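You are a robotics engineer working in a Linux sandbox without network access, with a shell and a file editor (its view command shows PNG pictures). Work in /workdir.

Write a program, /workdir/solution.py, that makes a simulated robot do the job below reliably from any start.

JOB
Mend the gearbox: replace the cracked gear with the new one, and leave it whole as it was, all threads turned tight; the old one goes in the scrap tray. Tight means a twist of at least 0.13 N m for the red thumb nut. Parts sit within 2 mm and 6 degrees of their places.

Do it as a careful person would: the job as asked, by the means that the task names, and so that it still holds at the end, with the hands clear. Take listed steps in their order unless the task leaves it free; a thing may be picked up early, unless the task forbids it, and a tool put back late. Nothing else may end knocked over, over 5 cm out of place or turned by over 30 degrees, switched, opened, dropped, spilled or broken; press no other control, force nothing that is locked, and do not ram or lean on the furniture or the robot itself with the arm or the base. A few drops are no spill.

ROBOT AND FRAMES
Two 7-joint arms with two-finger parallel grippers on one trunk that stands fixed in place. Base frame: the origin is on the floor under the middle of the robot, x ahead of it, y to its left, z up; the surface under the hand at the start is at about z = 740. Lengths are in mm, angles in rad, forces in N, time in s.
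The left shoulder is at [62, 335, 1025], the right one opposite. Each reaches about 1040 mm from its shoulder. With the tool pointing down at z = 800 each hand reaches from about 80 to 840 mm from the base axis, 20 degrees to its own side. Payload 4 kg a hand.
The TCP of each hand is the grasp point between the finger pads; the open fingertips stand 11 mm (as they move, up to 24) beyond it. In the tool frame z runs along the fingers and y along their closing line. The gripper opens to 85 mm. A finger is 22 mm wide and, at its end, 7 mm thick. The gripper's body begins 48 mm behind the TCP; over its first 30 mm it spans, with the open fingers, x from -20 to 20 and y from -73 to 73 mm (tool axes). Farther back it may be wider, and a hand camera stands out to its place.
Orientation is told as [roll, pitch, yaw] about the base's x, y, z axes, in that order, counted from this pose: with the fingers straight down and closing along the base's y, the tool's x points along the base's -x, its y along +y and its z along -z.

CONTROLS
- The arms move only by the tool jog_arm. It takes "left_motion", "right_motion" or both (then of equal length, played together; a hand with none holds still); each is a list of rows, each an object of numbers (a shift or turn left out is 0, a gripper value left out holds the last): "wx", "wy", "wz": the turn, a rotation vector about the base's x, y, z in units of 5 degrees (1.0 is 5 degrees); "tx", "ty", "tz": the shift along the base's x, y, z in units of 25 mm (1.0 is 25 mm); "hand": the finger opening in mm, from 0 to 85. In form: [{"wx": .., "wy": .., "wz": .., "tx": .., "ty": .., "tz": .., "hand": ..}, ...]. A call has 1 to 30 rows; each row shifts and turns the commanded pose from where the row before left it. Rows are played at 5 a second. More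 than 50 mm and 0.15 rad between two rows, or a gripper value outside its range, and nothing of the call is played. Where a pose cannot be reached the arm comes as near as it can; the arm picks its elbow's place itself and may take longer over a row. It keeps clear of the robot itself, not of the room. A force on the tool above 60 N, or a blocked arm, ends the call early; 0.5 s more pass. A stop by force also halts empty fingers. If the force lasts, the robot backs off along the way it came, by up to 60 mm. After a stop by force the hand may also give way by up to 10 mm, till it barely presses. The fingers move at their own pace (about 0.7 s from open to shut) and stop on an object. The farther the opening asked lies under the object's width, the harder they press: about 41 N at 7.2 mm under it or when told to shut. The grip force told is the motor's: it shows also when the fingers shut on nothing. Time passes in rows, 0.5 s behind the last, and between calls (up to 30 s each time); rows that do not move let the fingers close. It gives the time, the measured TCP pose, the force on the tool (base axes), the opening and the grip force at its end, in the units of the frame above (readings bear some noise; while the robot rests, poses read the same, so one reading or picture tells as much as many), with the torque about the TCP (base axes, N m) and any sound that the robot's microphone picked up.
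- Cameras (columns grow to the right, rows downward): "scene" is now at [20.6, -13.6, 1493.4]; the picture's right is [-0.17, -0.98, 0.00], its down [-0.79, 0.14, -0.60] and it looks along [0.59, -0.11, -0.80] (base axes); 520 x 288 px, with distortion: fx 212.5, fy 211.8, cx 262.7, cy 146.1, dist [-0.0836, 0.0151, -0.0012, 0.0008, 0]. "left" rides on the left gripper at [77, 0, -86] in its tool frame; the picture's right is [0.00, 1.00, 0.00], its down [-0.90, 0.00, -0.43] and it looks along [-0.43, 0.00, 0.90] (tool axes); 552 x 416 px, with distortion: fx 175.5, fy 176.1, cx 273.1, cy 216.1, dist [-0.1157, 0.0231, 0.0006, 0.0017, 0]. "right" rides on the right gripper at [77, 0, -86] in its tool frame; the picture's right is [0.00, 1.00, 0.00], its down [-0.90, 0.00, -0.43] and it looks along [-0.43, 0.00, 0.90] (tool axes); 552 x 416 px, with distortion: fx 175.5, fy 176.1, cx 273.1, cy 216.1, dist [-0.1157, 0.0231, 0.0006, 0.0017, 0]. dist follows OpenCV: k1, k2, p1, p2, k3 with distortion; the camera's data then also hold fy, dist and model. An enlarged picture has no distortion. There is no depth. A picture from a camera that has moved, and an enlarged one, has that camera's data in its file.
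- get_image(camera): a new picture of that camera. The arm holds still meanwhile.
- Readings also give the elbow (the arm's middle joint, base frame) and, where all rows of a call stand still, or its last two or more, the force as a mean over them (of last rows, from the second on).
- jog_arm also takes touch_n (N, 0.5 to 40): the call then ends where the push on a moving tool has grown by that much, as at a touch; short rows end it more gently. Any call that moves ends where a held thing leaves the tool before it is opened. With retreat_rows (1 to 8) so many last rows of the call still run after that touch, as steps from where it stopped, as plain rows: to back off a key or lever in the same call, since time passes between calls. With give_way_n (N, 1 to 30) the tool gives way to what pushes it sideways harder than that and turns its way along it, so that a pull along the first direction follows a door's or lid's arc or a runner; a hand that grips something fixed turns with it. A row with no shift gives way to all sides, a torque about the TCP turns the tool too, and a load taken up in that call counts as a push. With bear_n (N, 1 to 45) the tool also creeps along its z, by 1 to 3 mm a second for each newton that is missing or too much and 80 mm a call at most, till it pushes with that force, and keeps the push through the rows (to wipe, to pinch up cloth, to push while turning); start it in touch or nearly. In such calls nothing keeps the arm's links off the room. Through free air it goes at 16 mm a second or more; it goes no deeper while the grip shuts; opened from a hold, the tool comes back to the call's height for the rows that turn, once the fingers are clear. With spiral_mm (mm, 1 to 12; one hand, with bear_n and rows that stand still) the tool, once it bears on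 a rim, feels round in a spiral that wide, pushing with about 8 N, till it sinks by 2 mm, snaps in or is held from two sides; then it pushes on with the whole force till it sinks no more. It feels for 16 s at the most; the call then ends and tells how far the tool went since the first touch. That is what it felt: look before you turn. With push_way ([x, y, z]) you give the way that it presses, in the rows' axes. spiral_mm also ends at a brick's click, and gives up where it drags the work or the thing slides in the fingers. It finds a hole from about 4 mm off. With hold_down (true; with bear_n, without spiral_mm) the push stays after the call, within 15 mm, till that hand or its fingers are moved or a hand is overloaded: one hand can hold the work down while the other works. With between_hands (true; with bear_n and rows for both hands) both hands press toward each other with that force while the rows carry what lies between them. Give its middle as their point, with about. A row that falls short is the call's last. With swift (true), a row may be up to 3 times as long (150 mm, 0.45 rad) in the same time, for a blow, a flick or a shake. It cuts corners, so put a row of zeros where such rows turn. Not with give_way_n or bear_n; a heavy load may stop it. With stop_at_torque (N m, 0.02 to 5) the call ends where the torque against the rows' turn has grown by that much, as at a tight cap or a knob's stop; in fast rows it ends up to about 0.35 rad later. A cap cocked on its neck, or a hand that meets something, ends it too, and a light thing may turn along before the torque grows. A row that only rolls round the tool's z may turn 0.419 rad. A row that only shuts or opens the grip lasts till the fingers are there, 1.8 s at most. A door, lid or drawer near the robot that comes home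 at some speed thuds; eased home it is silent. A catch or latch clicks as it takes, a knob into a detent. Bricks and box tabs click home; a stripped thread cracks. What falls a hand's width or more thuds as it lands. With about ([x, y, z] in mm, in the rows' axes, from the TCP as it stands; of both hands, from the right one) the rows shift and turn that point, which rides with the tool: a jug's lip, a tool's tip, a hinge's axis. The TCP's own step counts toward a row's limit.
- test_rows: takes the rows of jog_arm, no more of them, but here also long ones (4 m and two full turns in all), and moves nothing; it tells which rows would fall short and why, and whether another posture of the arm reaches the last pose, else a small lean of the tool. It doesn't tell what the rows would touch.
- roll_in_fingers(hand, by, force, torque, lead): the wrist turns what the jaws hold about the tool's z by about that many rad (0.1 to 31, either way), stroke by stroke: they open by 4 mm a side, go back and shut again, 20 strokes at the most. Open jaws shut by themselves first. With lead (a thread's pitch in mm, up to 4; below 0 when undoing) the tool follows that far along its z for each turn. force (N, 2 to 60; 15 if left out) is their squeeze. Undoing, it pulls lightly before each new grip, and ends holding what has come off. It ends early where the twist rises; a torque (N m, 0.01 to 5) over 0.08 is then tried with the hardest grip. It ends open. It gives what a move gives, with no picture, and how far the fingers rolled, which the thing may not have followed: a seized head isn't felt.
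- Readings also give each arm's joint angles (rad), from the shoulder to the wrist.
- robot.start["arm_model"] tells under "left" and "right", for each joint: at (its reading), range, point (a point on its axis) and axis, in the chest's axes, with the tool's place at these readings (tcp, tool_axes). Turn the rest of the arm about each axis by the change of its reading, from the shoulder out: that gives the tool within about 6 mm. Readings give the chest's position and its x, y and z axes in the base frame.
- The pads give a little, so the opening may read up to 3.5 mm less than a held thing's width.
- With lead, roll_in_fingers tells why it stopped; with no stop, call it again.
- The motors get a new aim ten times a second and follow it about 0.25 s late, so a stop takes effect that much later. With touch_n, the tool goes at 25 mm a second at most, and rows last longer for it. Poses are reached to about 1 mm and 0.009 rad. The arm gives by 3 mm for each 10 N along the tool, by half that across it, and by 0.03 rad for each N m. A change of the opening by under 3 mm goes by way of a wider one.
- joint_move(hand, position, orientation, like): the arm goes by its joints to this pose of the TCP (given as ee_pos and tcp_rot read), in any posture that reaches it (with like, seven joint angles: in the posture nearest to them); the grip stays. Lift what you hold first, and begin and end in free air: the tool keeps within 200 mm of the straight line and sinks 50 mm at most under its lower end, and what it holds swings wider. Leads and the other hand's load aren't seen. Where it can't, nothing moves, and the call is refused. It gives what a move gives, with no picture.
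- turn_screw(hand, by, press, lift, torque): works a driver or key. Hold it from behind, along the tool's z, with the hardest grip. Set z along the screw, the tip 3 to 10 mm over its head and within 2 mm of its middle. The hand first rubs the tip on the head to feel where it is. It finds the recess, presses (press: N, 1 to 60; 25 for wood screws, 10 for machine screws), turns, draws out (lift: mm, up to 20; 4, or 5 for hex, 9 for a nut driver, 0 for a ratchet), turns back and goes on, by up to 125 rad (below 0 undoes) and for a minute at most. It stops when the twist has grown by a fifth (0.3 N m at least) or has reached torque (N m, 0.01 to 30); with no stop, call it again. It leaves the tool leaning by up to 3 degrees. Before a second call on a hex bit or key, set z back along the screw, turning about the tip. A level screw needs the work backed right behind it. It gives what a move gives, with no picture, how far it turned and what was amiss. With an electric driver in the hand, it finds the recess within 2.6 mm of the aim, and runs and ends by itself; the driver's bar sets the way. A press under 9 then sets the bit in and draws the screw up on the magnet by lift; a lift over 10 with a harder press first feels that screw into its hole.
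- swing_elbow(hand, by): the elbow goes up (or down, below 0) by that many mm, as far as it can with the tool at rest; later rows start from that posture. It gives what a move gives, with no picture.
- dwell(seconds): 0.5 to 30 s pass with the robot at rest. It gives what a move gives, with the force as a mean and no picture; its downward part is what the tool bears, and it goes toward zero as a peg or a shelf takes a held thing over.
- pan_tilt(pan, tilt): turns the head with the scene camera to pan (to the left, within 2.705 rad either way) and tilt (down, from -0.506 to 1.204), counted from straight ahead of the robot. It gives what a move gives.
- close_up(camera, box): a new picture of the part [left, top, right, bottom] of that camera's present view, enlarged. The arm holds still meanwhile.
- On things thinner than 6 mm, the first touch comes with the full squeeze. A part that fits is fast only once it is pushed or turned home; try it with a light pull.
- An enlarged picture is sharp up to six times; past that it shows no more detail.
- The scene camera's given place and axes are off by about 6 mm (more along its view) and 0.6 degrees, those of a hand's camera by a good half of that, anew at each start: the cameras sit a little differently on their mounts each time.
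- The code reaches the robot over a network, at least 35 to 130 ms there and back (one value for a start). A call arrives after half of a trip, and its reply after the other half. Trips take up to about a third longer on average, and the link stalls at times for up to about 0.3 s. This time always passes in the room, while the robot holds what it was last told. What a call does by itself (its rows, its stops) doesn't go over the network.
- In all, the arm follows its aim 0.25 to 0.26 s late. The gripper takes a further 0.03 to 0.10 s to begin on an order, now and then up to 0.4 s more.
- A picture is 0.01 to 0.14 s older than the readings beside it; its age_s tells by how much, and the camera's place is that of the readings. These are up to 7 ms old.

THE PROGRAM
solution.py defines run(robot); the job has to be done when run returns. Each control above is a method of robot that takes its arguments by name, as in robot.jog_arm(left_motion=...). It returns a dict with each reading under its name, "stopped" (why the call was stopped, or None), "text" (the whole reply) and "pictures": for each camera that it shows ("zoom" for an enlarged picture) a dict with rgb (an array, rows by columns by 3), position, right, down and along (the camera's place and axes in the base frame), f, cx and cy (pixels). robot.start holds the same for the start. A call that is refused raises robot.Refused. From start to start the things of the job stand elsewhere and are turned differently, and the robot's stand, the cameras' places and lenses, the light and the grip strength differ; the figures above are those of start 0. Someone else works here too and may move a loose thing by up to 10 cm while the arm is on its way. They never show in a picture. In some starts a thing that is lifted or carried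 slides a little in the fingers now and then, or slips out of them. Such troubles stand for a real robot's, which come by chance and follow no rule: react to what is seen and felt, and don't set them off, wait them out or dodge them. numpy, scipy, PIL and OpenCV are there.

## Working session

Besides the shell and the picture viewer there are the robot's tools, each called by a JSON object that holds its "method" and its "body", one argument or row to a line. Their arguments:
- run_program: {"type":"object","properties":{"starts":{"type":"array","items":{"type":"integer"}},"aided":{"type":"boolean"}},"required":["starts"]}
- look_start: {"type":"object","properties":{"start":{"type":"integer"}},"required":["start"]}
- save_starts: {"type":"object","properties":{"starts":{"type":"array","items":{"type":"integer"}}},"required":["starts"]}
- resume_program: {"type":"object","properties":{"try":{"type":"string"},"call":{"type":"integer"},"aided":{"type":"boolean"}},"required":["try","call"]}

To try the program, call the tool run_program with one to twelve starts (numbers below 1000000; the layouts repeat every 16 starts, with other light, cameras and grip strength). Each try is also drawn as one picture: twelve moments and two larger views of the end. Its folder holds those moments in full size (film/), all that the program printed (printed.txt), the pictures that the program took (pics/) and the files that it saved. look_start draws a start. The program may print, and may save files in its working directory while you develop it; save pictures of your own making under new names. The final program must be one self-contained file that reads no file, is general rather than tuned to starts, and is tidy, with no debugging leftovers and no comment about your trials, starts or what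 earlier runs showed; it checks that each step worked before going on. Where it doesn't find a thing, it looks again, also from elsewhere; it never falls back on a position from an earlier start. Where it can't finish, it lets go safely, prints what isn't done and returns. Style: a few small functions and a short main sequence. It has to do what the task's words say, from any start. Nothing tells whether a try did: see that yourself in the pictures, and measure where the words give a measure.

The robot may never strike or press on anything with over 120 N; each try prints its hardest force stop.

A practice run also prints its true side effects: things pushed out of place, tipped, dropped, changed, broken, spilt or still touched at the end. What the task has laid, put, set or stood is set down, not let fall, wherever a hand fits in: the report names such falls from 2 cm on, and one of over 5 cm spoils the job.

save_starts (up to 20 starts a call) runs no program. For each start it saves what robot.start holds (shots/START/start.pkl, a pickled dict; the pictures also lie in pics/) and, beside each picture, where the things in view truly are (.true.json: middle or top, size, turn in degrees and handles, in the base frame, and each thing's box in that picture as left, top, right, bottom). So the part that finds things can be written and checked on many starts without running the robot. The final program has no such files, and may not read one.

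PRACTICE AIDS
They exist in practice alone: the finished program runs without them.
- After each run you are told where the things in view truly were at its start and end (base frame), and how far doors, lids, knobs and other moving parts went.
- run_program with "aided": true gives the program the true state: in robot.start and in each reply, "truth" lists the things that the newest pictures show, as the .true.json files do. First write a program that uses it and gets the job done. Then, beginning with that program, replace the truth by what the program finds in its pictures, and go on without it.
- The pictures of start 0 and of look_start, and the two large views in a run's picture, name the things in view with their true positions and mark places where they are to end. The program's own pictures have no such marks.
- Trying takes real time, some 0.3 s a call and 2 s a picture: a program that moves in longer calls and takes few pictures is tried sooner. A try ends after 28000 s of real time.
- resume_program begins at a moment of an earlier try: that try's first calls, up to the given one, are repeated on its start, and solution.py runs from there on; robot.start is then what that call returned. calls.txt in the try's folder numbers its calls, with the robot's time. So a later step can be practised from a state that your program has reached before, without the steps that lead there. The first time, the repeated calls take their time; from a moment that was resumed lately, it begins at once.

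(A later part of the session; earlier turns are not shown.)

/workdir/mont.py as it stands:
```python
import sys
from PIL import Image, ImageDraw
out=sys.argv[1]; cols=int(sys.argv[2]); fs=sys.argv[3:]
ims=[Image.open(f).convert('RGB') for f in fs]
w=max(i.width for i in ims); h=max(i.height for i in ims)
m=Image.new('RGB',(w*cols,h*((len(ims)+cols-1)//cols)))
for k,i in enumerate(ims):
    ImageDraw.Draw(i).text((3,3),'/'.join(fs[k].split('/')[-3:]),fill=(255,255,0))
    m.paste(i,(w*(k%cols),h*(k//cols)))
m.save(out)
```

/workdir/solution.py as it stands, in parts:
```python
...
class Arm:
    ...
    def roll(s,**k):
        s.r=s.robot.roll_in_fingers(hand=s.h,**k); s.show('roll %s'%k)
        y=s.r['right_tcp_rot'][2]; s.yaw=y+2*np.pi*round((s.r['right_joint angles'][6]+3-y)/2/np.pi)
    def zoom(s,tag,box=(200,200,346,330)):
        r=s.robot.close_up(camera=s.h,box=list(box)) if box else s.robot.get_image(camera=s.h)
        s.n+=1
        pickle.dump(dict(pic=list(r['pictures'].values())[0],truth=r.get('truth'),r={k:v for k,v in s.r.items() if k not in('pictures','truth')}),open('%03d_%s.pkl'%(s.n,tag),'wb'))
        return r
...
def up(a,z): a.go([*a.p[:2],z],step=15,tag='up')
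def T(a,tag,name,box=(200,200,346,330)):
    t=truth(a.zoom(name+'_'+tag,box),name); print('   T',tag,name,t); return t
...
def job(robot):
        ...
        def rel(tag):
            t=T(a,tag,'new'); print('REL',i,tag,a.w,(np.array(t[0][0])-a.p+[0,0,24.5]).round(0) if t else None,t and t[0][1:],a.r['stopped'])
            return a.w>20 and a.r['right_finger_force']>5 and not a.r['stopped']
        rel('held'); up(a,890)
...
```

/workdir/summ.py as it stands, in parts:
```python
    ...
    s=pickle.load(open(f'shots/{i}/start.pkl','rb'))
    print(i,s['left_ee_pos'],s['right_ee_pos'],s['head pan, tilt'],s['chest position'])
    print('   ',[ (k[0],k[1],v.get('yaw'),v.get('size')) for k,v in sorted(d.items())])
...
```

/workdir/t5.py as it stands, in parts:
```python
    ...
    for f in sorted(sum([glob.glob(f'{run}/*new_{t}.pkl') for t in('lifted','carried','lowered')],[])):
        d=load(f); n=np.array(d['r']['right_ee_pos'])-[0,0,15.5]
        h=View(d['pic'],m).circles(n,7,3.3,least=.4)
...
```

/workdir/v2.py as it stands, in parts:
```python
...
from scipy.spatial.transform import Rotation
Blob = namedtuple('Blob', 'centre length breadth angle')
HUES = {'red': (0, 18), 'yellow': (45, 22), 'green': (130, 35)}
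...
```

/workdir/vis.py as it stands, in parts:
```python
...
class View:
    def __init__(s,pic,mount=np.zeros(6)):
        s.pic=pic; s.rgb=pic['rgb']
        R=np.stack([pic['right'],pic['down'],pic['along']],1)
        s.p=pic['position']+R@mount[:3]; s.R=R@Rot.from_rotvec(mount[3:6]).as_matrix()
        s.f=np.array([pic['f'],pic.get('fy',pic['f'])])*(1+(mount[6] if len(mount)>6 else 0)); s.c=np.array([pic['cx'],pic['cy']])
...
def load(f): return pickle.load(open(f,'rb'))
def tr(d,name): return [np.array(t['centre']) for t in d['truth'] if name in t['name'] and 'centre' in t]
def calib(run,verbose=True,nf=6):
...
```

```bash
cd /workdir; cat > main.py <<'E'
"""Mend the gearbox: strip it, scrap the cracked gear, fit the new one and build it up again.

The right arm does the work and its hand camera does the seeing. Lengths are in mm, angles in rad.
A part's place is the middle of its underside. The hand's yaw is 0 with its fingers closing along y;
its lean turns it about that closing line, with the wrist going away from the camera.
"""
from collections import namedtuple
from dataclasses import dataclass
from itertools import permutations

import cv2
import numpy as np
from scipy.optimize import least_squares
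from scipy.spatial import cKDTree
from scipy.spatial.transform import Rotation

UP = np.array([0.0, 0.0, 1.0])

# The robot.
SHOULDER = np.array([62.0, -335.0, 1025.0])
WRIST, FINGERTIP, CAMERA = 309.0, 24.3, 77.0    # from the TCP
FOLDED_ARM = 256.0                              # the wrist comes no nearer to the shoulder
ELBOW_UP = [0.2, 0.2, 0.0, 1.5, 0.0, 1.45, -1.8]
ACROSS = np.pi / 2                              # the yaw at which the fingers close along x
LEFT_REST = np.array([380.0, 420.0, 1120.0])

# The bench, and heights over it.
BENCH = np.array([450.0, -100.0, 740.0])
LOOKOUTS = [(430, -70, 1060), (430, -270, 1060), (430, 110, 1060)]
OTHER_LOOKOUTS = [(540, -100, 1090), (340, -100, 1060), (520, -300, 1090)]
TRAVEL, SHAFT_TOP, BAR_TOP, TRAY_FLOOR = 150.0, 88.0, 90.7, 4.0

# The gearbox, along its bar from the middle.
STUD = 102.0
SHAFTS = np.array([-42.6, -4.4, 33.8])

# The thumb nuts.
LOW_YAW, STROKE = 0.55, 2.4
LEAD = STROKE / (2 * np.pi)     # a nut's rise in one stroke
THREAD = 13 * STROKE            # a nut that is home has turned in at least this far
SNUG, TIGHT = 0.15, 0.28        # N m

HUES = {'red': (0, 18), 'yellow': (45, 22), 'green': (130, 35)}

Blob = namedtuple('Blob', 'centre length breadth angle')


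class Mishap(Exception):
    """A step did not work."""


@dataclass(eq=False)
class Part:
    name: str
    colour: str
    length: float
    breadth: float
    rim: float                  # height of its outline as seen from above
    height: float
    width: float = 0.0          # between the fingers
    reach: float = 0.0          # height at which the fingertips end
    bore: float = 0.0           # radius
    along: float = 0.0          # its seat, along the bar
    level: float = 0.0          # its seat, over the bench
    seated: bool = True
    place: np.ndarray = None    # where it was last seen, put or lost
    angle: float = ACROSS


def heading(angle):
    return np.array([np.cos(angle), np.sin(angle), 0.0])


def at_height(point, z):
    return np.array([point[0], point[1], z])


def apart(a, b):
    """Distance as seen from above."""
    return np.linalg.norm(a[:2] - b[:2])


def attitude(yaw, lean=0.0):
    return Rotation.from_euler('ZY', [yaw, lean])


# ---------------------------------------------------------------- seeing

def colour_mask(rgb, colour):
    hue, saturation, _ = cv2.split(cv2.cvtColor(np.maximum(rgb, 0) + 3, cv2.COLOR_RGB2HSV))
    if colour == 'mat':
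        return (np.abs(hue - 210) < 35) & (saturation > 0.08)
    if colour == 'grey':
        return ~colour_mask(rgb, 'mat') & (saturation < 0.33)
    middle, spread = HUES[colour]
    return (np.abs((hue - middle + 180) % 360 - 180) < spread) & (saturation > 0.33)


def without_specks(mask):
    return cv2.morphologyEx(mask.astype(np.uint8), cv2.MORPH_OPEN, np.ones((3, 3))) > 0


def ring(radius):
    """The brightness slopes around a dark disc."""
    offsets = np.mgrid[-17:18, -17:18].transpose(1, 2, 0)
    distance = np.linalg.norm(offsets, axis=2, keepdims=True) + 1e-6
    weight = np.exp(-(distance - radius) ** 2 / 2)
    return (offsets / distance * weight / weight.sum()).astype(np.float32)


class View:
    """A picture and its camera, corrected by the shift and turn of the camera on its mount."""

    def __init__(self, picture, mount):
        self.picture = picture
        axes = np.column_stack([picture['right'], picture['down'], picture['along']])
        self.origin = picture['position'] + axes @ mount[:3]
        self.axes = axes @ Rotation.from_rotvec(mount[3:]).as_matrix()

    def project(self, points):
        lens = self.picture
        local = (points - self.origin) @ self.axes
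        flat = local[..., :2] / np.maximum(local[..., 2:], 1)
        if 'dist' in lens:
            square = (flat ** 2).sum(-1, keepdims=True)
            flat = flat * (1 + lens['dist'][0] * square + lens['dist'][1] * square ** 2)
        return flat * [lens['f'], lens.get('fy', lens['f'])] + [lens['cx'], lens['cy']]

    def plan(self, centre, half, step):
        """The colours on a level square around centre, and the points that they belong to."""
        ticks = np.arange(-half, half, step)
        points = np.dstack(np.meshgrid(ticks, ticks, 0.0, indexing='ij')) + centre
        pixels = self.project(points).astype(np.float32)
        return cv2.remap(self.picture['rgb'].astype(np.float32), pixels, None, cv2.INTER_CUBIC), points

    def blobs(self, colour, centre, half, step):
        """The patches of one colour on that square."""
        rgb, points = self.plan(centre, half, step)
        mask = without_specks(colour_mask(rgb, colour)).astype(np.uint8)
        found = []
        for outline in cv2.findContours(mask, cv2.RETR_LIST, cv2.CHAIN_APPROX_NONE)[0]:
            outline = outline[:, 0, ::-1].astype(np.float32) * np.float32(step)
            if cv2.contourArea(outline, oriented=True) > 20:
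                moments, (_, sides, degrees) = cv2.moments(outline), cv2.minAreaRect(outline)
                middle = points[0, 0] + np.array([moments['m10'], moments['m01'], 0]) / moments['m00']
                angle = np.radians(degrees + 90 * (sides[1] > sides[0]))
                found.append(Blob(middle, max(sides) + step, min(sides) + step, angle))
        return found

    def circles(self, centre, half, radius, tint=(1, 1, 1)):
        """The middles of the dark discs of about that radius on that square, the clearest first."""
        step = radius / 12
        rgb, points = self.plan(centre, half + 19 * step, step)
        slope = np.dstack(np.gradient(cv2.GaussianBlur(rgb @ np.float32(tint), (0, 0), 1)))
        slope /= cv2.dilate(np.linalg.norm(slope, axis=2), np.ones((7, 7)))[..., None] + 1
        score = np.max([cv2.matchTemplate(slope, ring(size), cv2.TM_CCORR) for size in (10, 11, 12, 13, 14.3)], 0)
        peaks = (score == cv2.dilate(score, np.ones((25, 25)))) & (score > 0.42)
        found = []
        for i, j in sorted(np.argwhere(peaks[2:-2, 2:-2]), key=lambda peak: -score[tuple(peak + 2)]):
            weight = np.maximum(score[i:i + 5, j:j + 5, None] - 0.85 * score[i + 2, j + 2], 0)
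            found.append((points[i + 17:i + 22, j + 17:j + 22] * weight).sum((0, 1)) / weight.sum())
        return found


def spot_gearbox(view):
    """Two red nuts with the green and the yellow gear between them: their middle and direction."""
    def centres(colour, height, least, most):
        blobs = view.blobs(colour, BENCH + height * UP, 480, 1.5)
        return [blob.centre for blob in blobs if least < blob.length < most]

    gears = [centres('green', 63, 20, 75), centres('yellow', 53, 15, 75)]
    for first, second in permutations(centres('red', 98, 14, 42), 2):
        middle, axis = (first + second) / 2, (second - first) / apart(first, second)
        if abs(apart(first, second) - 2 * STUD) < 20 and all(
                any(apart(gear, middle + along * axis) < 35 for gear in seen) for seen, along in zip(gears, SHAFTS)):
            return middle, axis
    return None


def shaft_holes(view, middle, axis):
    """The bar's three inner holes, in the order of the axis."""
    span = SHAFTS[2] - SHAFTS[0]
    for first, second, third in permutations(view.circles(middle, 66, 3.45)[:12], 3):
        if apart(first + third, 2 * second) < 3 and apart((third - first) / span, axis) < 0.25:
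            return np.array([first, second, third])
    return None


def solve_mount(sightings, middle, axis):
    """The camera's error on its mount and the middle hole, from the holes' pixels in several pictures."""
    def misses(guess):
        mount, holes = guess[:6], guess[6:9] + np.outer([-1, 0, 1], guess[9:])
        offsets = [(View(picture, mount).project(holes) - pixels).ravel() for picture, pixels in sightings]
        return np.concatenate(offsets + [mount[:3] / 10, mount[3:] / 0.02])

    guess = np.concatenate([np.zeros(6), middle, axis * (SHAFTS[1] - SHAFTS[0])])
    best = least_squares(misses, guess, loss='soft_l1', f_scale=0.5, x_scale='jac')
    if len(sightings) < 5 or np.median(np.abs(best.fun)) > 1:
        raise Mishap('the views of the bar do not agree')
    return best.x[:6], best.x[6:9]


def spot_bar(view, middle):
    """The loose bar, by its five holes; their uneven spacing tells its ends apart."""
    holes = view.circles(middle, 150, 3.45)[:16]
    for first, last in permutations(holes, 2):
        centre, axis = (first + last) / 2, (last - first) / apart(first, last)
        if abs(apart(first, last) - 2 * STUD) < 5 and sum(
                any(apart(hole, centre + along * axis) < 2 for hole in holes) for along in SHAFTS) >= 2:
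            return centre, np.arctan2(axis[1], axis[0])
    return None


def is_cracked(view, centre):
    """The worn gear has a dark ring inside its teeth."""
    rgb, points = view.plan(centre, 23, 0.3)
    distance = np.linalg.norm(points - centre, axis=2)
    groove, face = (np.median(rgb[np.abs(distance - radius) < 0.4, 0]) for radius in (21, 19))
    return groove < 0.8 * face


# ---------------------------------------------------------------- moving

def row(shift=(0, 0, 0), turn=(0, 0, 0)):
    values = [*np.divide(shift, 25), *np.degrees(turn) / 5]
    return {key: float(value) for key, value in zip(('tx', 'ty', 'tz', 'wx', 'wy', 'wz'), values) if value}


def spin(angle, step=0.41):
    count = int(np.ceil(abs(angle) / step))
    return [row(turn=angle / count * UP) for _ in range(count)]


def tcp_for(part, place, yaw, lean=0.0):
    """Where the TCP is while the hand holds a part that stands at that place."""
    fingertip = place + (part.reach + 11 * abs(np.sin(lean))) * UP
    return fingertip + FINGERTIP * attitude(yaw, lean).apply(UP)


class Hand:
    """The right hand and its camera. Every move checks that the hand's load is still in it."""

    def __init__(self, robot):
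        self.robot, self.reading = robot, robot.start
        self.mount = np.zeros(6)
        self.load = None
        self.first_pose = self.position, self.rotation

    @property
    def position(self):
        return np.array(self.reading['right_ee_pos'])

    @property
    def rotation(self):
        return Rotation.from_euler('xyz', self.reading['right_tcp_rot'])

    @property
    def yaw(self):
        """Counted on past half a turn, as the wrist is wound."""
        yaw, wound = self.rotation.as_euler('ZYX')[0], self.reading['right_joint angles'][6] + np.pi
        return yaw + 2 * np.pi * round((wound - yaw) / (2 * np.pi))

    @property
    def lean(self):
        return self.rotation.as_euler('ZYX')[1]

    def holds(self, part):
        return abs(self.reading['right_grip_width'] - part.width) < 3 and self.reading['right_finger_force'] > 10

    def play(self, rows, **options):
        """Runs the rows and tells whether something stopped them."""
        for first in range(0, len(rows), 30):
            self.reading = self.robot.jog_arm(right_motion=rows[first:first + 30], **options)
            if self.load and not self.holds(self.load):
                part, self.load = self.load, None
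                part.place = at_height(self.position, part.place[2])
                raise Mishap(f'the {part.name} slipped out of the fingers')
            if self.reading['stopped']:
                return True
        return False

    def go(self, position, yaw=None, lean=None, step=40, **options):
        """Spins to that yaw, then goes straight to that position. Tells whether something stopped it."""
        yaw = self.yaw if yaw is None else yaw
        lean = self.lean if lean is None else lean
        swing = yaw - self.yaw if abs(yaw - self.yaw) > 0.1 else 0.0
        turn = (attitude(yaw, lean) * (Rotation.from_rotvec(swing * UP) * self.rotation).inv()).as_rotvec()
        shift = position - self.position
        count = int(max(np.linalg.norm(shift) / step, np.linalg.norm(turn) / 0.12)) + 1
        rows = spin(swing, 0.41 if abs(self.lean) < 0.02 else 0.14) + [row(shift / count, turn / count)] * count
        return self.play(rows + [{}], **options)

    def settle(self, position, yaw, lean=0.0):
        """Goes there and works off what the arm falls short by."""
        for _ in range(4):
            self.go(position, yaw, lean)
            if np.abs(self.position - position).max() < 0.35 and abs(self.yaw - yaw) < 0.005:
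                return
        if np.linalg.norm(self.position - position) > 2:
            raise Mishap('the hand does not get to its place')

    def lower(self, position, step=5, **pose):
        """Feels its way down to that position. Gives the height at which it touched something, over it."""
        touched = self.go(position, step=step, touch_n=4, **pose)
        return max(self.position[2] - position[2], 0.01) if touched else 0.0

    def grip(self, opening):
        self.load = None
        self.play([{'hand': float(opening)}, {}, {}])

    def look(self, centre, half):
        """An enlarged picture of the level square around centre."""
        first_position, first_rotation = self.first_pose
        edge = centre + half * np.array([heading(angle) for angle in np.arange(12) * np.pi / 6])
        as_at_first = first_position + (first_rotation * self.rotation.inv()).apply(edge - self.position)
        whole = self.robot.start['pictures']['right']
        pixels = View(whole, self.mount).project(as_at_first)
        box = np.clip([pixels.min(0) - 3, pixels.max(0) + 3], 0, whole['rgb'].shape[1::-1])
        reply = self.robot.close_up(camera='right', box=box.astype(int).ravel().tolist())
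        return View(reply['pictures']['zoom'], self.mount)

    def survey(self, lookouts):
        """Wide pictures of the bench from high up."""
        views = []
        for lookout in lookouts:
            self.go(np.array(lookout), ACROSS, 0.0)
            views.append(View(self.robot.get_image(camera='right')['pictures']['right'], self.mount))
        return views


def take_up_posture(hand):
    """Puts the left hand aside and gives the right arm a raised elbow and an unwound wrist."""
    shift = LEFT_REST - hand.reading['left_ee_pos']
    count = int(np.linalg.norm(shift) / 40) + 1
    hand.robot.jog_arm(left_motion=[row(shift[2] / 4 * UP)] * 4 + [row(at_height(shift, 0) / count)] * count)
    middle = np.array([440.0, -240.0, 1090.0])
    hand.go(middle)
    hand.reading = hand.robot.joint_move(hand='right', position=middle.tolist(), orientation=[0, 0, ACROSS],
                                         like=ELBOW_UP)


# ---------------------------------------------------------------- the job

class Job:
    """The parts, what is known of the bench, and the steps of the repair."""

    def __init__(self, robot):
        self.hand = Hand(robot)
        self.nuts = [Part('thumb nut', 'red', 20, 20, 12, 12, 18.7, 1.7, 2.7, along, 90) for along in (-STUD, STUD)]
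        self.bar = Part('bar', 'grey', 226, 24, 8, 8, 24, 1.2, 3.45, 0, 82)
        self.sleeve = Part('sleeve', 'yellow', 12, 12, 19, 19, 12, 3.2, 4, SHAFTS[1], 63)
        self.green = Part('green gear', 'green', 55, 55, 8, 27, 20, 10.2, 3.3, SHAFTS[0], 55)
        self.cracked = Part('cracked gear', 'yellow', 55, 55, 8, 18, 27, 9.2, 3.3, SHAFTS[1], 45)
        self.new = Part('new gear', 'yellow', 55, 55, 8, 18, 27, 9.2, 3.3, SHAFTS[1], 45, seated=False)
        self.tray = Part('scrap tray', 'red', 120, 120, 28, 28, seated=False)
        self.parts = [*self.nuts, self.bar, self.sleeve, self.green, self.cracked, self.new, self.tray]
        self.origin, self.yaw = BENCH, ACROSS   # the gearbox's middle on the bench, and its direction
        self.mat = self.tall = self.taken = None

    def seat(self, part):
        return self.origin + part.along * heading(self.yaw) + part.level * UP

    def over(self, point):
        return at_height(point, self.origin[2] + TRAVEL)

    def rise(self):
        if self.hand.position[2] < self.over(self.origin)[2] - 3:
            self.hand.go(self.over(self.hand.position), step=15)

    def attempt(self, step, *parts):
        """Does a step; after a mishap it frees the hand and begins the step anew."""
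        for tries_left in range(5, -1, -1):
            try:
                return step(*parts)
            except Mishap as mishap:
                print(f'{mishap}')
                self.free_hand()
                if not tries_left:
                    raise

    def free_hand(self):
        for _ in range(3):
            try:
                if not self.hand.load:
                    self.hand.grip(max(30, self.hand.reading['right_grip_width'] + 8) if
                                   self.hand.reading['right_finger_force'] > 10 else 40)
                    return self.rise()
                self.park(self.hand.load)
            except Mishap as mishap:
                print(f'{mishap}')

    # Finding things

    def find_gearbox(self):
        views = self.hand.survey(LOOKOUTS)
        found = next(filter(None, map(spot_gearbox, views)), None)
        if not found:
            found = next(filter(None, map(spot_gearbox, self.hand.survey(OTHER_LOOKOUTS))), None)
        if not found:
            raise Mishap('the gearbox is not in sight')
        middle, axis = found
        hole = self.calibrate(at_height(middle + SHAFTS[1] * axis, BENCH[2] + BAR_TOP), axis)
        self.origin, self.yaw = hole - SHAFTS[1] * axis - BAR_TOP * UP, np.arctan2(axis[1], axis[0])
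        first, second = (self.nut_top(nut) for nut in self.nuts)
        if abs(apart(first, second) - 2 * STUD) > 2:
            raise Mishap('the nuts are not where the bar puts them')
        self.origin = at_height((first + second) / 2, self.origin[2])
        self.yaw = np.arctan2(*(second - first)[1::-1])
        self.map_bench([View(view.picture, self.hand.mount) for view in views])

    def calibrate(self, middle, axis):
        """Looks at the bar's holes from all round, to learn how the camera sits. Gives the middle hole."""
        sightings = []
        for yaw, lean, aside, distance in ((ACROSS, 0, 50, 170), (ACROSS, 0, 70, 85), (ACROSS, 0.4, 40, 80),
                                           (ACROSS, -0.4, 40, 80), (ACROSS, 0, 10, 70), (0.5, 0, 70, 75),
                                           (0.5, 0, 40, 150), (2.8, 0, 40, 150), (2.8, 0, 60, 70)):
            self.hand.go(middle + attitude(yaw, lean).apply([aside, 0, distance]), yaw, lean)
            view = self.hand.look(middle, 58 if sightings else 75)
            holes = shaft_holes(view, middle, axis)
            if holes is not None:
                sightings.append((view.picture, view.project(holes)))
                middle = holes[1] if len(sightings) == 1 else middle
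        self.hand.mount, hole = solve_mount(sightings, middle, axis)
        return hole

    def nut_top(self, nut):
        top = self.seat(nut) + nut.height * UP
        self.hand.go(self.over(top + 60 * heading(ACROSS)), ACROSS, 0.0)
        circles = self.hand.look(top, 25).circles(top, 10, 9.8, tint=(-1, 1, 0))
        if not circles:
            raise Mishap('a thumb nut is not on its stud')
        return circles[0]

    def map_bench(self, views):
        """Notes where the mat is free, what stands tall on it or around it, and where the loose things lie."""
        plans = [view.plan(self.origin, 520, 4) for view in views]
        points = plans[0][1][..., :2]
        taken = without_specks(~np.any([colour_mask(rgb, 'mat') for rgb, _ in plans], 0))
        tall = without_specks(np.all([colour_mask(rgb, 'grey') for rgb, _ in plans], 0))
        self.mat, self.tall, self.taken = cKDTree(points[~taken]), cKDTree(points[tall]), points[taken]
        for part in self.parts:
            part.place = self.seat(part) if part.seated else self.origin
        for part in (self.new, self.tray):
            part.place = next(iter(self.candidates(part, views)), part.place)

    def candidates(self, part, views):
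        """Places on the mat where the wide views show something like that part, the likeliest first."""
        blobs = [blob for view in views for blob in view.blobs(part.colour, self.origin + part.rim * UP, 500, 1.2)
                 if 0.7 * part.length - 4 < blob.length < 1.2 * part.length + 16
                 and blob.breadth < 1.2 * part.breadth + 16
                 and self.mat.query(blob.centre[:2])[0] < part.breadth / 2 + 12
                 and self.tall.query(blob.centre[:2])[0] > 5]
        places = []
        for blob in sorted(blobs, key=lambda blob: abs(blob.breadth - part.breadth)):
            if all(apart(blob.centre, place) > 20 for place in places):
                places.append(blob.centre - part.rim * UP)
        return places[:5]

    def locate(self, part):
        """Finds a loose part: where it was, else wherever a look over the bench shows its like."""
        if self.close_in(part, part.place):
            return
        for lookouts in (LOOKOUTS, OTHER_LOOKOUTS):
            if any(self.close_in(part, guess) for guess in self.candidates(part, self.hand.survey(lookouts))):
                return
        raise Mishap(f'the {part.name} is not in sight')

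    def close_in(self, part, guess):
        """Brings the camera straight over the part, if that lies near the guess, and notes its place."""
        for _ in range(4):
            top = at_height(guess, self.origin[2] + part.rim)
            seen = self.sight_bar(top) if part is self.bar else self.sight(part, top)
            if seen is None:
                return False
            guess = seen - part.rim * UP
            if apart(seen, top) < 8:
                part.place = guess
                return True
        return False

    def sight(self, part, top):
        self.hand.go(self.over(top + CAMERA * heading(ACROSS)), ACROSS, 0.0)
        half = part.length / 2 + 50
        view = self.hand.look(top, half)
        for blob in sorted(view.blobs(part.colour, top, half, 0.3), key=lambda blob: apart(blob.centre, top)):
            slack = 1.5 + 0.06 * part.length + apart(blob.centre, top) * 0.25
            if abs(blob.length - part.length) < slack and abs(blob.breadth - part.breadth) < slack and (
                    part not in (self.new, self.cracked) or is_cracked(view, blob.centre) == (part is self.cracked)):
                return blob.centre
        return None

    def sight_bar(self, top):
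        self.hand.go(self.over(top + 45 * heading(ACROSS)) + 40 * UP, ACROSS, 0.0)
        centre, angle = spot_bar(self.hand.look(top, 150), top) or (None, None)
        if centre is not None:
            self.bar.angle = angle
        return centre

    # Planning

    def outline(self, part):
        angles = np.arange(24) * np.pi / 12
        points = np.column_stack([part.length * np.cos(angles), part.breadth * np.sin(angles), 0 * angles]) / 2
        return attitude(self.yaw).apply(np.vstack([points, [0, 0, 0]]))[:, :2]

    def free_spot(self, part):
        """A place on the mat near the part's seat with room for it and for the hand."""
        others = [self.outline(other) + other.place[:2] for other in self.parts if other is not part]
        spots = self.origin + np.mgrid[-240:40:10, -360:360:10, 0:1].reshape(3, -1).T
        spots = spots[(self.tall.query(spots[:, :2])[0] > 40) & (np.hypot(*(spots - SHOULDER).T[:2]) > 290)]
        sideways = np.abs((spots - self.origin) @ heading(self.yaw + ACROSS))
        spots = spots[sideways >= 100]
        room = cKDTree(np.vstack([self.taken, *others])).query(spots[:, None, :2] + self.outline(part))[0].min(1)
        cost = np.linalg.norm(spots - self.seat(part), axis=1) - 10 * np.minimum(room, 32)
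        if not len(spots) or room[cost.argmin()] < 15:
            raise Mishap(f'there is no room for the {part.name}')
        return spots[cost.argmin()]

    def posture(self, part, place, yaws):
        """The yaw and lean in which the hand reaches that place and has the most room there."""
        def cost(pose):
            tcp, turn = tcp_for(part, place, *pose), attitude(*pose)
            cramp = max(FOLDED_ARM - np.linalg.norm(tcp + WRIST * turn.apply(UP) - SHOULDER), 0)
            corners = tcp + turn.apply([[0, -65, 60], [0, 65, 60], [-CAMERA, 0, 86]])
            crowding = np.maximum(25 - self.tall.query(corners[:, :2])[0], 0).sum()
            return 20 * cramp + crowding + 200 * abs(pose[1]) + 5 * abs(pose[0] - ACROSS)

        return min(((yaw, lean) for yaw in yaws for lean in np.arange(0, 0.4, 0.06)), key=cost)

    # Handling

    def grasp(self, part):
        """Takes the part from its seat or from wherever it lies, and lifts it."""
        hand = self.hand
        if part.seated:
            place, yaw, lean = self.seat(part), self.yaw, 0.0
            hand.go(self.over(place), yaw, lean)
        else:
            self.locate(part)
            yaws = [part.angle] if part is self.bar else ACROSS + np.arange(-1.2, 0.5, 0.2)
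            place = part.place
            yaw, lean = self.posture(part, place, yaws)
            if hand.go(self.over(tcp_for(part, place, yaw, lean)), yaw, lean, touch_n=6):
                raise Mishap(f'the way to the {part.name} is blocked')
        tcp = tcp_for(part, place, yaw, lean)
        hand.grip(part.width + 14)
        short = hand.lower(tcp, yaw=yaw, lean=lean)
        if short < (11 if part.seated else 6):
            hand.settle(tcp + (short + 2 if short else 0) * UP, yaw, lean)
            hand.grip(0)
        if not hand.holds(part):
            part.seated = False
            raise Mishap(f'the fingers missed the {part.name}')
        if part.seated and part in self.nuts:
            self.unscrew(part)
        hand.load = part
        self.rise()
        part.seated = False

    def set_down(self, part, place, yaw, lean):
        hand, tcp = self.hand, tcp_for(part, place, yaw, lean)
        self.rise()
        hand.go(self.over(tcp), yaw, lean)
        short = hand.lower(tcp + 12 * UP, yaw=yaw, lean=lean)
        short = short + 12 if short else hand.lower(tcp - 6 * UP, step=3, yaw=yaw, lean=lean) - 6
        if short > 12:
            self.taken = np.vstack([self.taken, self.outline(part) + place[:2]])
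            raise Mishap(f'something is in the way of the {part.name}')
        hand.grip(part.width + 14)
        part.place, part.seated = place, False
        self.rise()

    def park(self, part):
        lean = self.hand.lean if abs(self.hand.lean) > 0.04 else 0.0
        self.set_down(part, self.free_spot(part), self.hand.yaw if lean else self.yaw, lean)

    def sits_true(self, part):
        """Whether the held part's bore is still on the hand's axis."""
        bore = self.hand.position - (FINGERTIP + part.reach - part.height) * UP
        if part is self.bar:
            bore = bore + SHAFTS[1] * heading(self.hand.yaw)
        return any(apart(circle, bore) < 2 for circle in self.hand.look(bore, 18).circles(bore, 10, part.bore)[:1])

    def slide_on(self, part):
        """Lowers the held part onto its seat, feeling for the shaft and rocking it till its teeth mesh."""
        hand, tcp = self.hand, tcp_for(part, self.seat(part), self.yaw)
        rock = 0.015 if part is self.bar else 0.3
        hand.settle(tcp + (SHAFT_TOP - part.level + (15 if part is self.bar else 5)) * UP, self.yaw)
        for angle in (rock, -2 * rock, 2 * rock, -2 * rock, rock, None):
            hand.lower(at_height(hand.position, tcp[2] - 4), step=3)
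            gap = hand.position[2] - tcp[2]
            if abs(gap) < 1.5:
                return
            if angle is None or gap < 0:
                break
            if gap > SHAFT_TOP - part.level - 3:
                hand.play([{}] * 3, bear_n=6, spiral_mm=3)
            else:
                hand.play(spin(angle, 0.03), bear_n=4)
        raise Mishap(f'the {part.name} does not go down to its seat')

    def regrip(self, nut, yaw, turned):
        """Opens, swings round to that yaw, and gives the rows that grip the nut squarely again."""
        hand = self.hand
        hand.play([{'hand': 29.0}] + spin(yaw - hand.yaw))
        tcp = tcp_for(nut, self.seat(nut), yaw) + turned / (2 * np.pi) * UP
        level = (attitude(hand.yaw) * hand.rotation.inv()).as_rotvec()
        return [row(0.8 * (tcp - hand.position), 0.5 * level), {'hand': 0.0}]

    def unscrew(self, nut):
        """Turns the nut up, stroke by stroke, till it follows a light pull."""
        hand = self.hand
        for stroke in range(24):
            hand.play(self.regrip(nut, LOW_YAW, stroke * STROKE) + spin(STROKE) + [row(4 * UP), {}, {}])
            if not hand.holds(nut):
                break
            force = hand.reading.get('right_mean force', hand.reading['right_contact_force'])
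            if force[2] > -2 and not hand.go(hand.position + 8 * UP, step=3, touch_n=8):
                return
            hand.play([row(-4 * UP)])
        raise Mishap('the thumb nut does not come off')

    def screw_on(self, nut):
        """Sets the held nut on its stud, turns it down till it is snug, and tightens it."""
        hand, tcp = self.hand, tcp_for(nut, self.seat(nut), self.yaw)
        hand.settle(tcp + 14 * UP, LOW_YAW + STROKE)
        hand.lower(tcp + 1 * UP, step=3)
        start = hand.position[2] - tcp[2]
        if not 2 < start < 9:
            raise Mishap('the thumb nut does not meet its stud')
        rows, turned, stops = [], 0.0, 0
        for _ in range(26):
            stops = stops + 1 if hand.play(rows + spin(-STROKE) + [{}], stop_at_torque=SNUG) else 0
            hand.load, nut.seated = None, True
            turned += LOW_YAW + STROKE - hand.yaw
            if not hand.holds(nut) or stops >= (1 if turned > THREAD else 2):
                break
            rows = self.regrip(nut, LOW_YAW + STROKE, max(2 * np.pi * start - turned, 0))
        if not stops or turned < THREAD:
            raise Mishap('the thumb nut does not run down its thread')
        hand.play(self.regrip(nut, 2.0, 0))
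        for _ in range(3):
            hand.reading = hand.robot.roll_in_fingers(hand='right', by=2.0, lead=1.0, force=30, torque=TIGHT)
            if 'rose to the torque asked for' in hand.reading['text']:
                return
        raise Mishap('the thumb nut does not get tight')

    # Steps

    def take_off(self, part):
        self.grasp(part)
        self.park(part)

    def scrap(self, gear):
        self.grasp(gear)
        if abs(self.hand.lean) > 0.04:
            raise Mishap(f'the {gear.name} needs a fresh grip')
        self.locate(self.tray)
        floor = self.tray.place + TRAY_FLOOR * UP
        self.set_down(gear, floor, *self.posture(gear, floor, ACROSS + np.arange(-1.2, 0.5, 0.2)))
        self.locate(gear)
        self.locate(self.tray)
        if apart(gear.place, self.tray.place) > 40:
            raise Mishap(f'the {gear.name} is not in the tray')

    def put_on(self, part):
        self.grasp(part)
        if abs(self.hand.lean) > 0.04:
            raise Mishap(f'the {part.name} needs a fresh grip')
        self.hand.go(self.over(self.seat(part)), self.yaw, 0.0)
        if not self.sits_true(part):
            raise Mishap(f'the {part.name} has shifted in the fingers')
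        part.seated = True
        if part in self.nuts:
            self.screw_on(part)
        else:
            self.slide_on(part)
        self.hand.grip(part.width + 12)
        part.place = self.seat(part)
        self.rise()


def run(robot):
    job = Job(robot)
    steps = [(job.find_gearbox,)]
    steps += [(job.take_off, part) for part in (*job.nuts, job.bar, job.sleeve, job.green)]
    steps += [(job.scrap, job.cracked)]
    steps += [(job.put_on, part) for part in (job.new, job.green, job.sleeve, job.bar, *job.nuts)]
    try:
        take_up_posture(job.hand)
        while steps:
            job.attempt(*steps[0])
            steps.pop(0)
        print('The gearbox is mended and the cracked gear lies in the scrap tray.')
    except (Mishap, robot.Refused) as reason:
        print(f'Stopped: {reason}. Not done:')
        for step, *parts in steps:
            print(' ', step.__name__.replace('_', ' '), *(part.name for part in parts))
        job.free_hand()
    job.hand.go(np.array(LOOKOUTS[0]), ACROSS, 0.0)
E
cat > dev_tail.py <<'E'


# ---- development only
import pickle as _pk, builtins as _b, sys as _sys, time as _time, traceback as _tb
_LOG=open('log.txt','w',buffering=1)
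def _log(*a): _b.print(*a,file=_LOG)
def print(*a): _log('PRINT',*a); _b.print(*a)
class _Spy:
    def __init__(s,robot): s.r=robot; s.start=robot.start; s.Refused=robot.Refused; s.n=0; s.c=0; s.last=robot.start
    def __getattr__(s,name):
        def call(**k):
            f=_sys._getframe(1); st=[]
            while f and f.f_code.co_name!='_run':
                if f.f_code.co_name not in('play','attempt','run','<genexpr>'): st.append(f.f_code.co_name)
                if f.f_code.co_name in('take_off','put_on','scrap'): st[-1]=st[-1]+':'+(f.f_locals.get('part') or f.f_locals.get('gear')).name.split()[0]
                f=f.f_back
            st='>'.join(st[::-1])
            r=getattr(s.r,name)(**k); s.c+=1
            if name in('close_up','get_image'):
                s.n+=1; fn='%03d_%s.pkl'%(s.n,st.replace('>','-').replace(':','_'))
                _pk.dump(dict(pic=list(r['pictures'].values())[0],truth=r.get('truth'),mount=_JOB[0].hand.mount,origin=_JOB[0].origin,yaw=_JOB[0].yaw,r={a:v for a,v in s.last.items() if a not in('pictures','truth','arm_model')}),open(fn,'wb'))
                _log(s.c,'PIC',fn,k.get('box'))
            else:
                s.last=r; h='right'
                known=('ee_pos','tcp_rot','contact_force','mean force','moment','grip_width','finger_force','joint angles','elbow','chest','head pan','t:','joints allow')
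                extra=[l[:130].replace('the force on the tool changed by as much as was asked; the commanded pose now','touch') for l in r['text'].split('\n') if not any(x in l[:32] for x in known)]
                _log(s.c,st,r['t'],r[h+'_ee_pos'],r[h+'_tcp_rot'],'F',r.get(h+'_mean force',r[h+'_contact_force']),'w',r[h+'_grip_width'],r[h+'_finger_force'],'j7',r[h+'_joint angles'][6],'el',np.round(r[h+'_elbow']).astype(int).tolist(),extra or '')
            return r
        return call
_JOB=[]
_init=Job.__init__
def _i(s,robot): _JOB.append(s); _init(s,robot)
Job.__init__=_i
def _wrap(cls,name,after):
    f=getattr(cls,name)
    def g(s,*a,**k):
        r=f(s,*a,**k); _log('  #',name,after(s,r,*a)); return r
    g.__name__=name; setattr(cls,name,g)
_wrap(Job,'find_gearbox',lambda s,r:(s.origin.round(2).tolist(),round(s.yaw,4),s.hand.mount.round(4).tolist(),s.new.place.round().tolist(),s.tray.place.round().tolist()))
_wrap(Job,'close_in',lambda s,r,p,g:(p.name,r,p.place.round(1).tolist(),round(p.angle,3)))
_wrap(Job,'posture',lambda s,r,*a:np.round(r,2).tolist())
_wrap(Job,'free_spot',lambda s,r,p:(p.name,(r-s.origin).round().tolist()))
_wrap(Job,'sits_true',lambda s,r,p:(p.name,r))
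_main=run
def _run(robot):
    try: _main(_Spy(robot))
    except Exception: _log(_tb.format_exc()); raise
    finally: _log('cpu',_time.process_time())
run=_run
E
cat > build.sh <<'E'
cat main.py dev_tail.py > solution.py
E
sh build.sh; cat > t6.py <<'E'
import glob,pickle,time
from main import *
from vis import load,tr,calib
np.set_printoptions(precision=1,suppress=True,linewidth=220)
M=pickle.load(open('mounts.pkl','rb'))
class R: start=pickle.load(open('shots/0/start.pkl','rb'))
for run in sorted(glob.glob('runs/011*')):
    ds=[load(f) for f in sorted(glob.glob(run+'/00[13]*pkl'))]; c=tr(ds[0],'bridge')[0]
    t=time.time()
    g=[spot_gearbox(View(d['pic'],np.zeros(6))) for d in ds]
    print(run[-7:],[x and ((x[0]-c)[:2],x[1][:2].round(2)*100) for x in g],end=' ')
    m=M[run] if M[run] is not None else np.zeros(6)
    j=Job(R); j.origin=at_height(c,740); j.map_bench([View(d['pic'],m) for d in ds])
    print('new',(j.new.place-tr(ds[0],'new')[0])[:2],'tray',(j.tray.place-tr(ds[0],'tray')[0])[:2],end=' ')
    for p in (*j.nuts,j.bar,j.sleeve,j.green): p.place=j.free_spot(p); print((p.place-j.origin)[:2].astype(int),end='')
    ys=ACROSS + np.arange(-1.2, 0.5, 0.2)
    print(np.round(j.posture(j.new,j.new.place,ys),2).tolist(),np.round(j.posture(j.new,j.tray.place,ys),2).tolist(),round(time.time()-t,1))
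    im=np.full((260,260,3),255,np.uint8)
    for P,col in((j.taken,(0,0,255)),(j.tall.data,(0,0,0)),*[(j.outline(p)+p.place[:2],(0,160,0)) for p in j.parts]):
        ij=(259-((P-j.origin[:2]+520)/4).round()).astype(int).clip(0,259); im[ij[:,0],ij[:,1]]=col
    cv2.imwrite('/tmp/map_%s.png'%run[-2:],im)
    cs=[load(f) for f in sorted(glob.glob(run+'/*cal.pkl'))]
    print('      holes',[shaft_holes(View(d['pic'],np.zeros(6)),c+[3,-8,4],heading(1.6)) is not None for d in cs].count(True),len(cs))
for run in ['runs/009_start0','runs/009_start2','runs/009_start9']:
    m=calib(run,False); d=load(glob.glob(run+'/*bar_top.pkl')[0]); print(spot_bar(View(d['pic'],m),tr(d,'bridge')[0]+[0,0,4]),tr(d,'bridge'))
E
python3 t6.py; python3 mont.py m1.png 6 /tmp/map_*.png
```

```text
_start1 [(array([-1.3, -1.6]), array([ -0., 100.])), (array([-0.7,  1.2]), array([ -0., 100.]))] new [1.1 0.4] tray [-1.8  9. ] [-110 -160][-100  100][-160   90][-100    0][-100  220][1.57, 0.0] [1.57, 0.0] 1.9
      holes 8 8
start10 [(array([-6.9, -1.6]), array([  0., 100.])), (array([-6.9,  2.5]), array([  0., 100.]))] new [-1.7  3.6] tray [-1.1 -3.6] [-100  -10][-140   40][-190  110][-150  -10][-110 -230][1.57, 0.0] [0.97, 0.0] 1.5
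      holes 8 8
start11 [(array([1.7, 4.6]), array([ -1., 100.])), (array([ 3. , -1.8]), array([ -0., 100.]))] new [-0.5 -2.6] tray [-1.  -2.9] [-110 -100][-100  100][-160  160][-100   10]Traceback (most recent call last):
  File "/workdir/t6.py", line 15, in <module>
    for p in (*j.nuts,j.bar,j.sleeve,j.green): p.place=j.free_spot(p); print((p.place-j.origin)[:2].astype(int),end='')
                                                       ~~~~~~~~~~~^^^
  File "/workdir/main.py", line 516, in free_spot
    raise Mishap(f'there is no room for the {part.name}')
main.Mishap: there is no room for the green gear
```

View /workdir/m1.png

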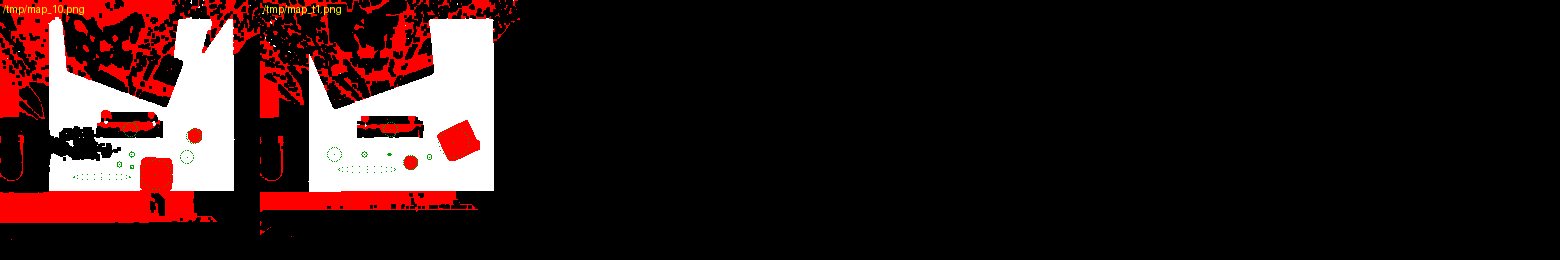

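```bash
cd /workdir; cat > t7.py <<'E'
import glob,pickle,time
from main import *
from vis import load,tr,calib
np.set_printoptions(precision=2,suppress=True,linewidth=220)
for run in sorted(glob.glob('runs/011*')):
    ds=[load(f) for f in sorted(glob.glob(run+'/00[13]*pkl'))]; c=at_height(tr(ds[0],'bridge')[0],740)
    B=[]
    for d in ds:
        rgb,P=View(d['pic'],np.zeros(6)).plan(c,520,4); rgb=cv2.blur(rgb,(3,3))+3; B.append((rgb[...,2]-rgb[...,0])/rgb.max(2))
    B=np.max(B,0); x,y=(P-c)[...,0],(P-c)[...,1]
    mat=(x>-230)&(x<-50)&(y>40)&(y<290); box=(abs(x)<20)&(abs(y)<100); wall=(abs(x+50)<150)&(y<-450)&(y>-500); lf=(x>200)&(x<260)&(abs(y)<50)
    print(run[-7:],'mat',np.percentile(B[mat],[.5,10,50,90]),'box',np.percentile(B[box],[50,90,99]),'wall',np.percentile(B[wall],[50,99]),'leaflet',np.percentile(B[lf],[50,99]))
E
python3 t7.py
```

```text
_start1 mat [0.21 0.23 0.24 0.26] box [-0.11 -0.03 -0.01] wall [-0.12  0.  ] leaflet [-0.2  -0.13]
start10 mat [0.06 0.07 0.1  0.16] box [-0.1   0.    0.03] wall [-0.06  0.  ] leaflet [-0.09 -0.07]
start11 mat [0.14 0.16 0.18 0.21] box [-0.05 -0.    0.02] wall [-0.02  0.01] leaflet [-0.13 -0.11]
start12 mat [0.2  0.23 0.25 0.26] box [-0.15 -0.07  0.01] wall [-0.12 -0.11] leaflet [-0.21 -0.19]
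start13 mat [0.23 0.25 0.27 0.29] box [-0.11 -0.02  0.03] wall [-0.09  0.  ] leaflet [-0.16 -0.12]
start14 mat [0.29 0.3  0.31 0.31] box [-0.04  0.03  0.04] wall [-0.04  0.  ] leaflet [-0.09 -0.05]
start15 mat [0.21 0.21 0.23 0.24] box [-0.12 -0.03 -0.01] wall [-0.11  0.  ] leaflet [-0.17 -0.13]
_start3 mat [0.21 0.22 0.24 0.24] box [-0.13 -0.05 -0.01] wall [-0.14  0.  ] leaflet [-0.23 -0.21]
_start4 mat [0.2  0.23 0.24 0.26] box [-0.11 -0.03 -0.  ] wall [-0.11  0.  ] leaflet [-0.21 -0.18]
_start6 mat [0.24 0.25 0.27 0.31] box [-0.01  0.06  0.09] wall [0.02 0.03] leaflet [-0.07  0.23]
_start7 mat [0.23 0.24 0.25 0.27] box [-0.09 -0.03  0.  ] wall [-0.07  0.  ] leaflet [-0.17 -0.16]
_start8 mat [0.33 0.33 0.34 0.35] box [-0.01  0.03  0.06] wall [0.   0.01] leaflet [-0.08  0.07]
```

```bash
cd /workdir; python3 - <<'E'
s=open('main.py').read()
a=s.index('def colour_mask'); b=s.index('def without_specks')
s=s[:a]+'''def colour_mask(rgb, colour):
    rgb = np.maximum(rgb, 0) + 3
    hue, saturation, value = cv2.split(cv2.cvtColor(rgb, cv2.COLOR_RGB2HSV))
    if colour in HUES:
        middle, spread = HUES[colour]
        return (np.abs((hue - middle + 180) % 360 - 180) < spread) & (saturation > 0.33)
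    blueness = (rgb[..., 2] - rgb[..., 0]) / value
    mat = blueness > 0.3 * np.median(np.append(blueness[blueness > 0.04], 0.2))
    return mat if colour == 'mat' else ~mat & (saturation < 0.33)


'''+s[b:]
s=s.replace('''        cost = np.linalg.norm(spots - self.seat(part), axis=1) - 10 * np.minimum(room, 32)
        if not len(spots) or room[cost.argmin()] < 15:
            raise Mishap(f'there is no room for the {part.name}')
        return spots[cost.argmin()]
''','''        if not np.any(room > 15):
            raise Mishap(f'there is no room for the {part.name}')
        spots = spots[room >= min(room.max(), 32)]
        return spots[np.linalg.norm(spots - self.seat(part), axis=1).argmin()]
''')
open('main.py','w').write(s)
E
python3 t6.py; python3 mont.py m1.png 6 /tmp/map_*.png; wc -l main.py
```

```text
_start1 [(array([-1.3, -1.6]), array([ -0., 100.])), (array([-0.7,  1.2]), array([ -0., 100.]))] new [1.1 0.4] tray [-1.8  9. ] [-110 -160][-100  100][-160   90][-100    0][-100  220][1.57, 0.0] [1.57, 0.0] 1.9
      holes 8 8
start10 [(array([-6.9, -1.6]), array([  0., 100.])), (array([-6.9,  2.5]), array([  0., 100.]))] new [-1.7  3.6] tray [-1.1 -3.6] [-100  -10][-100  100][-160  110][-100   40][-120 -230][1.57, 0.0] [0.97, 0.0] 2.0
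      holes 8 8
start11 [(array([1.7, 4.6]), array([ -1., 100.])), (array([ 3. , -1.8]), array([ -0., 100.]))] new [-0.5 -2.6] tray [-1.  -2.9] [-110 -100][-100  100][-160  160][-100   10][-100  270][1.57, 0.0] [1.57, 0.0] 1.8
      holes 8 8
start12 [(array([-0.8, -0.8]), array([  0., 100.])), (array([-2.1, -0.8]), array([  1., 100.]))] new [-4.3  5.8] tray [-4.2  1.2] [-110 -160][-100  100][-160  160][-100  150][-170 -200][1.57, 0.0] [1.57, 0.0] 1.9
      holes 6 6
start13 [(array([ 0. , 10.1]), array([ -0., 100.])), None] new [ 0.  -0.2] tray [-2.5 -3.6] [-110  -90][-100  100][-160   40][-100    0][-110 -220][1.57, 0.0] [1.57, 0.0] 1.7
      holes 7 8
start14 [(array([-2.3, -0.3]), array([ -1., 100.])), (array([-1.7,  0.1]), array([  1., 100.]))] new [1.4 4.9] tray [-1.2 -4. ] [-100   10][-100  100][-160  120][-100  150][-100  250][1.57, 0.0] [0.77, 0.0] 1.8
      holes 8 8
start15 [(array([1.4, 4.1]), array([ -0., 100.])), (array([0.5, 0.7]), array([  0., 100.]))] new [-0.2 -0.1] tray [-2.7 -2.1] [-110 -120][-100  100][-160  110][-100    0][-110 -190][1.57, 0.0] [1.57, 0.0] 1.7
      holes 8 8
_start3 [(array([-2.2,  4.1]), array([ -0., 100.])), (array([-1.7, -0. ]), array([  0., 100.]))] new [-1.2 -0.4] tray [-0.1  0. ] [-110 -100][-100  100][-160    0][-110 -150][-100  170][0.37, 0.0] [1.57, 0.0] 1.8
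      holes 8 8
_start4 [(array([2.1, 2.7]), array([ -0., 100.])), (array([3.1, 1.2]), array([ -0., 100.]))] new [1.1 4.5] tray [ 0.3 -4. ] [-110 -210][-100  100][-160  130][-100   40][-110 -280][1.17, 0.18] [1.57, 0.0] 1.9
      holes 8 8
_start6 [(array([-3.8, -3.3]), array([ -1., 100.])), (array([-1.6,  1. ]), array([ -1., 100.]))] new [-1.5  6.1] tray [-1.3 -4.4] [-100  -50][-100  100][-160   40][-100    0][-100  170][1.57, 0.0] [1.57, 0.0] 1.8
      holes 8 8
_start7 [(array([-1.3,  0.9]), array([ -0., 100.])), (array([-1.3, -1.8]), array([ -0., 100.]))] new [-1.7  1.4] tray [-3.1 -4.4] [-110 -180][-100  100][-160  130][-100   50][-130 -250][1.57, 0.0] [0.97, 0.0] 1.9
      holes 8 8
_start8 [(array([0.5, 1.1]), array([  0., 100.])), (array([-1.3, -0.1]), array([  1., 100.]))] new [-0.4  5.8] tray [1.2 3.9] [-100   20][-100  100][-160  140][-100  150][-110 -350][1.57, 0.0] [1.57, 0.0] 1.7
      holes 8 8
None [array([395.,  91., 744.])]
None [array([296.,  90., 744.])]
None [array([295.,  91., 744.])]
701 main.py
```

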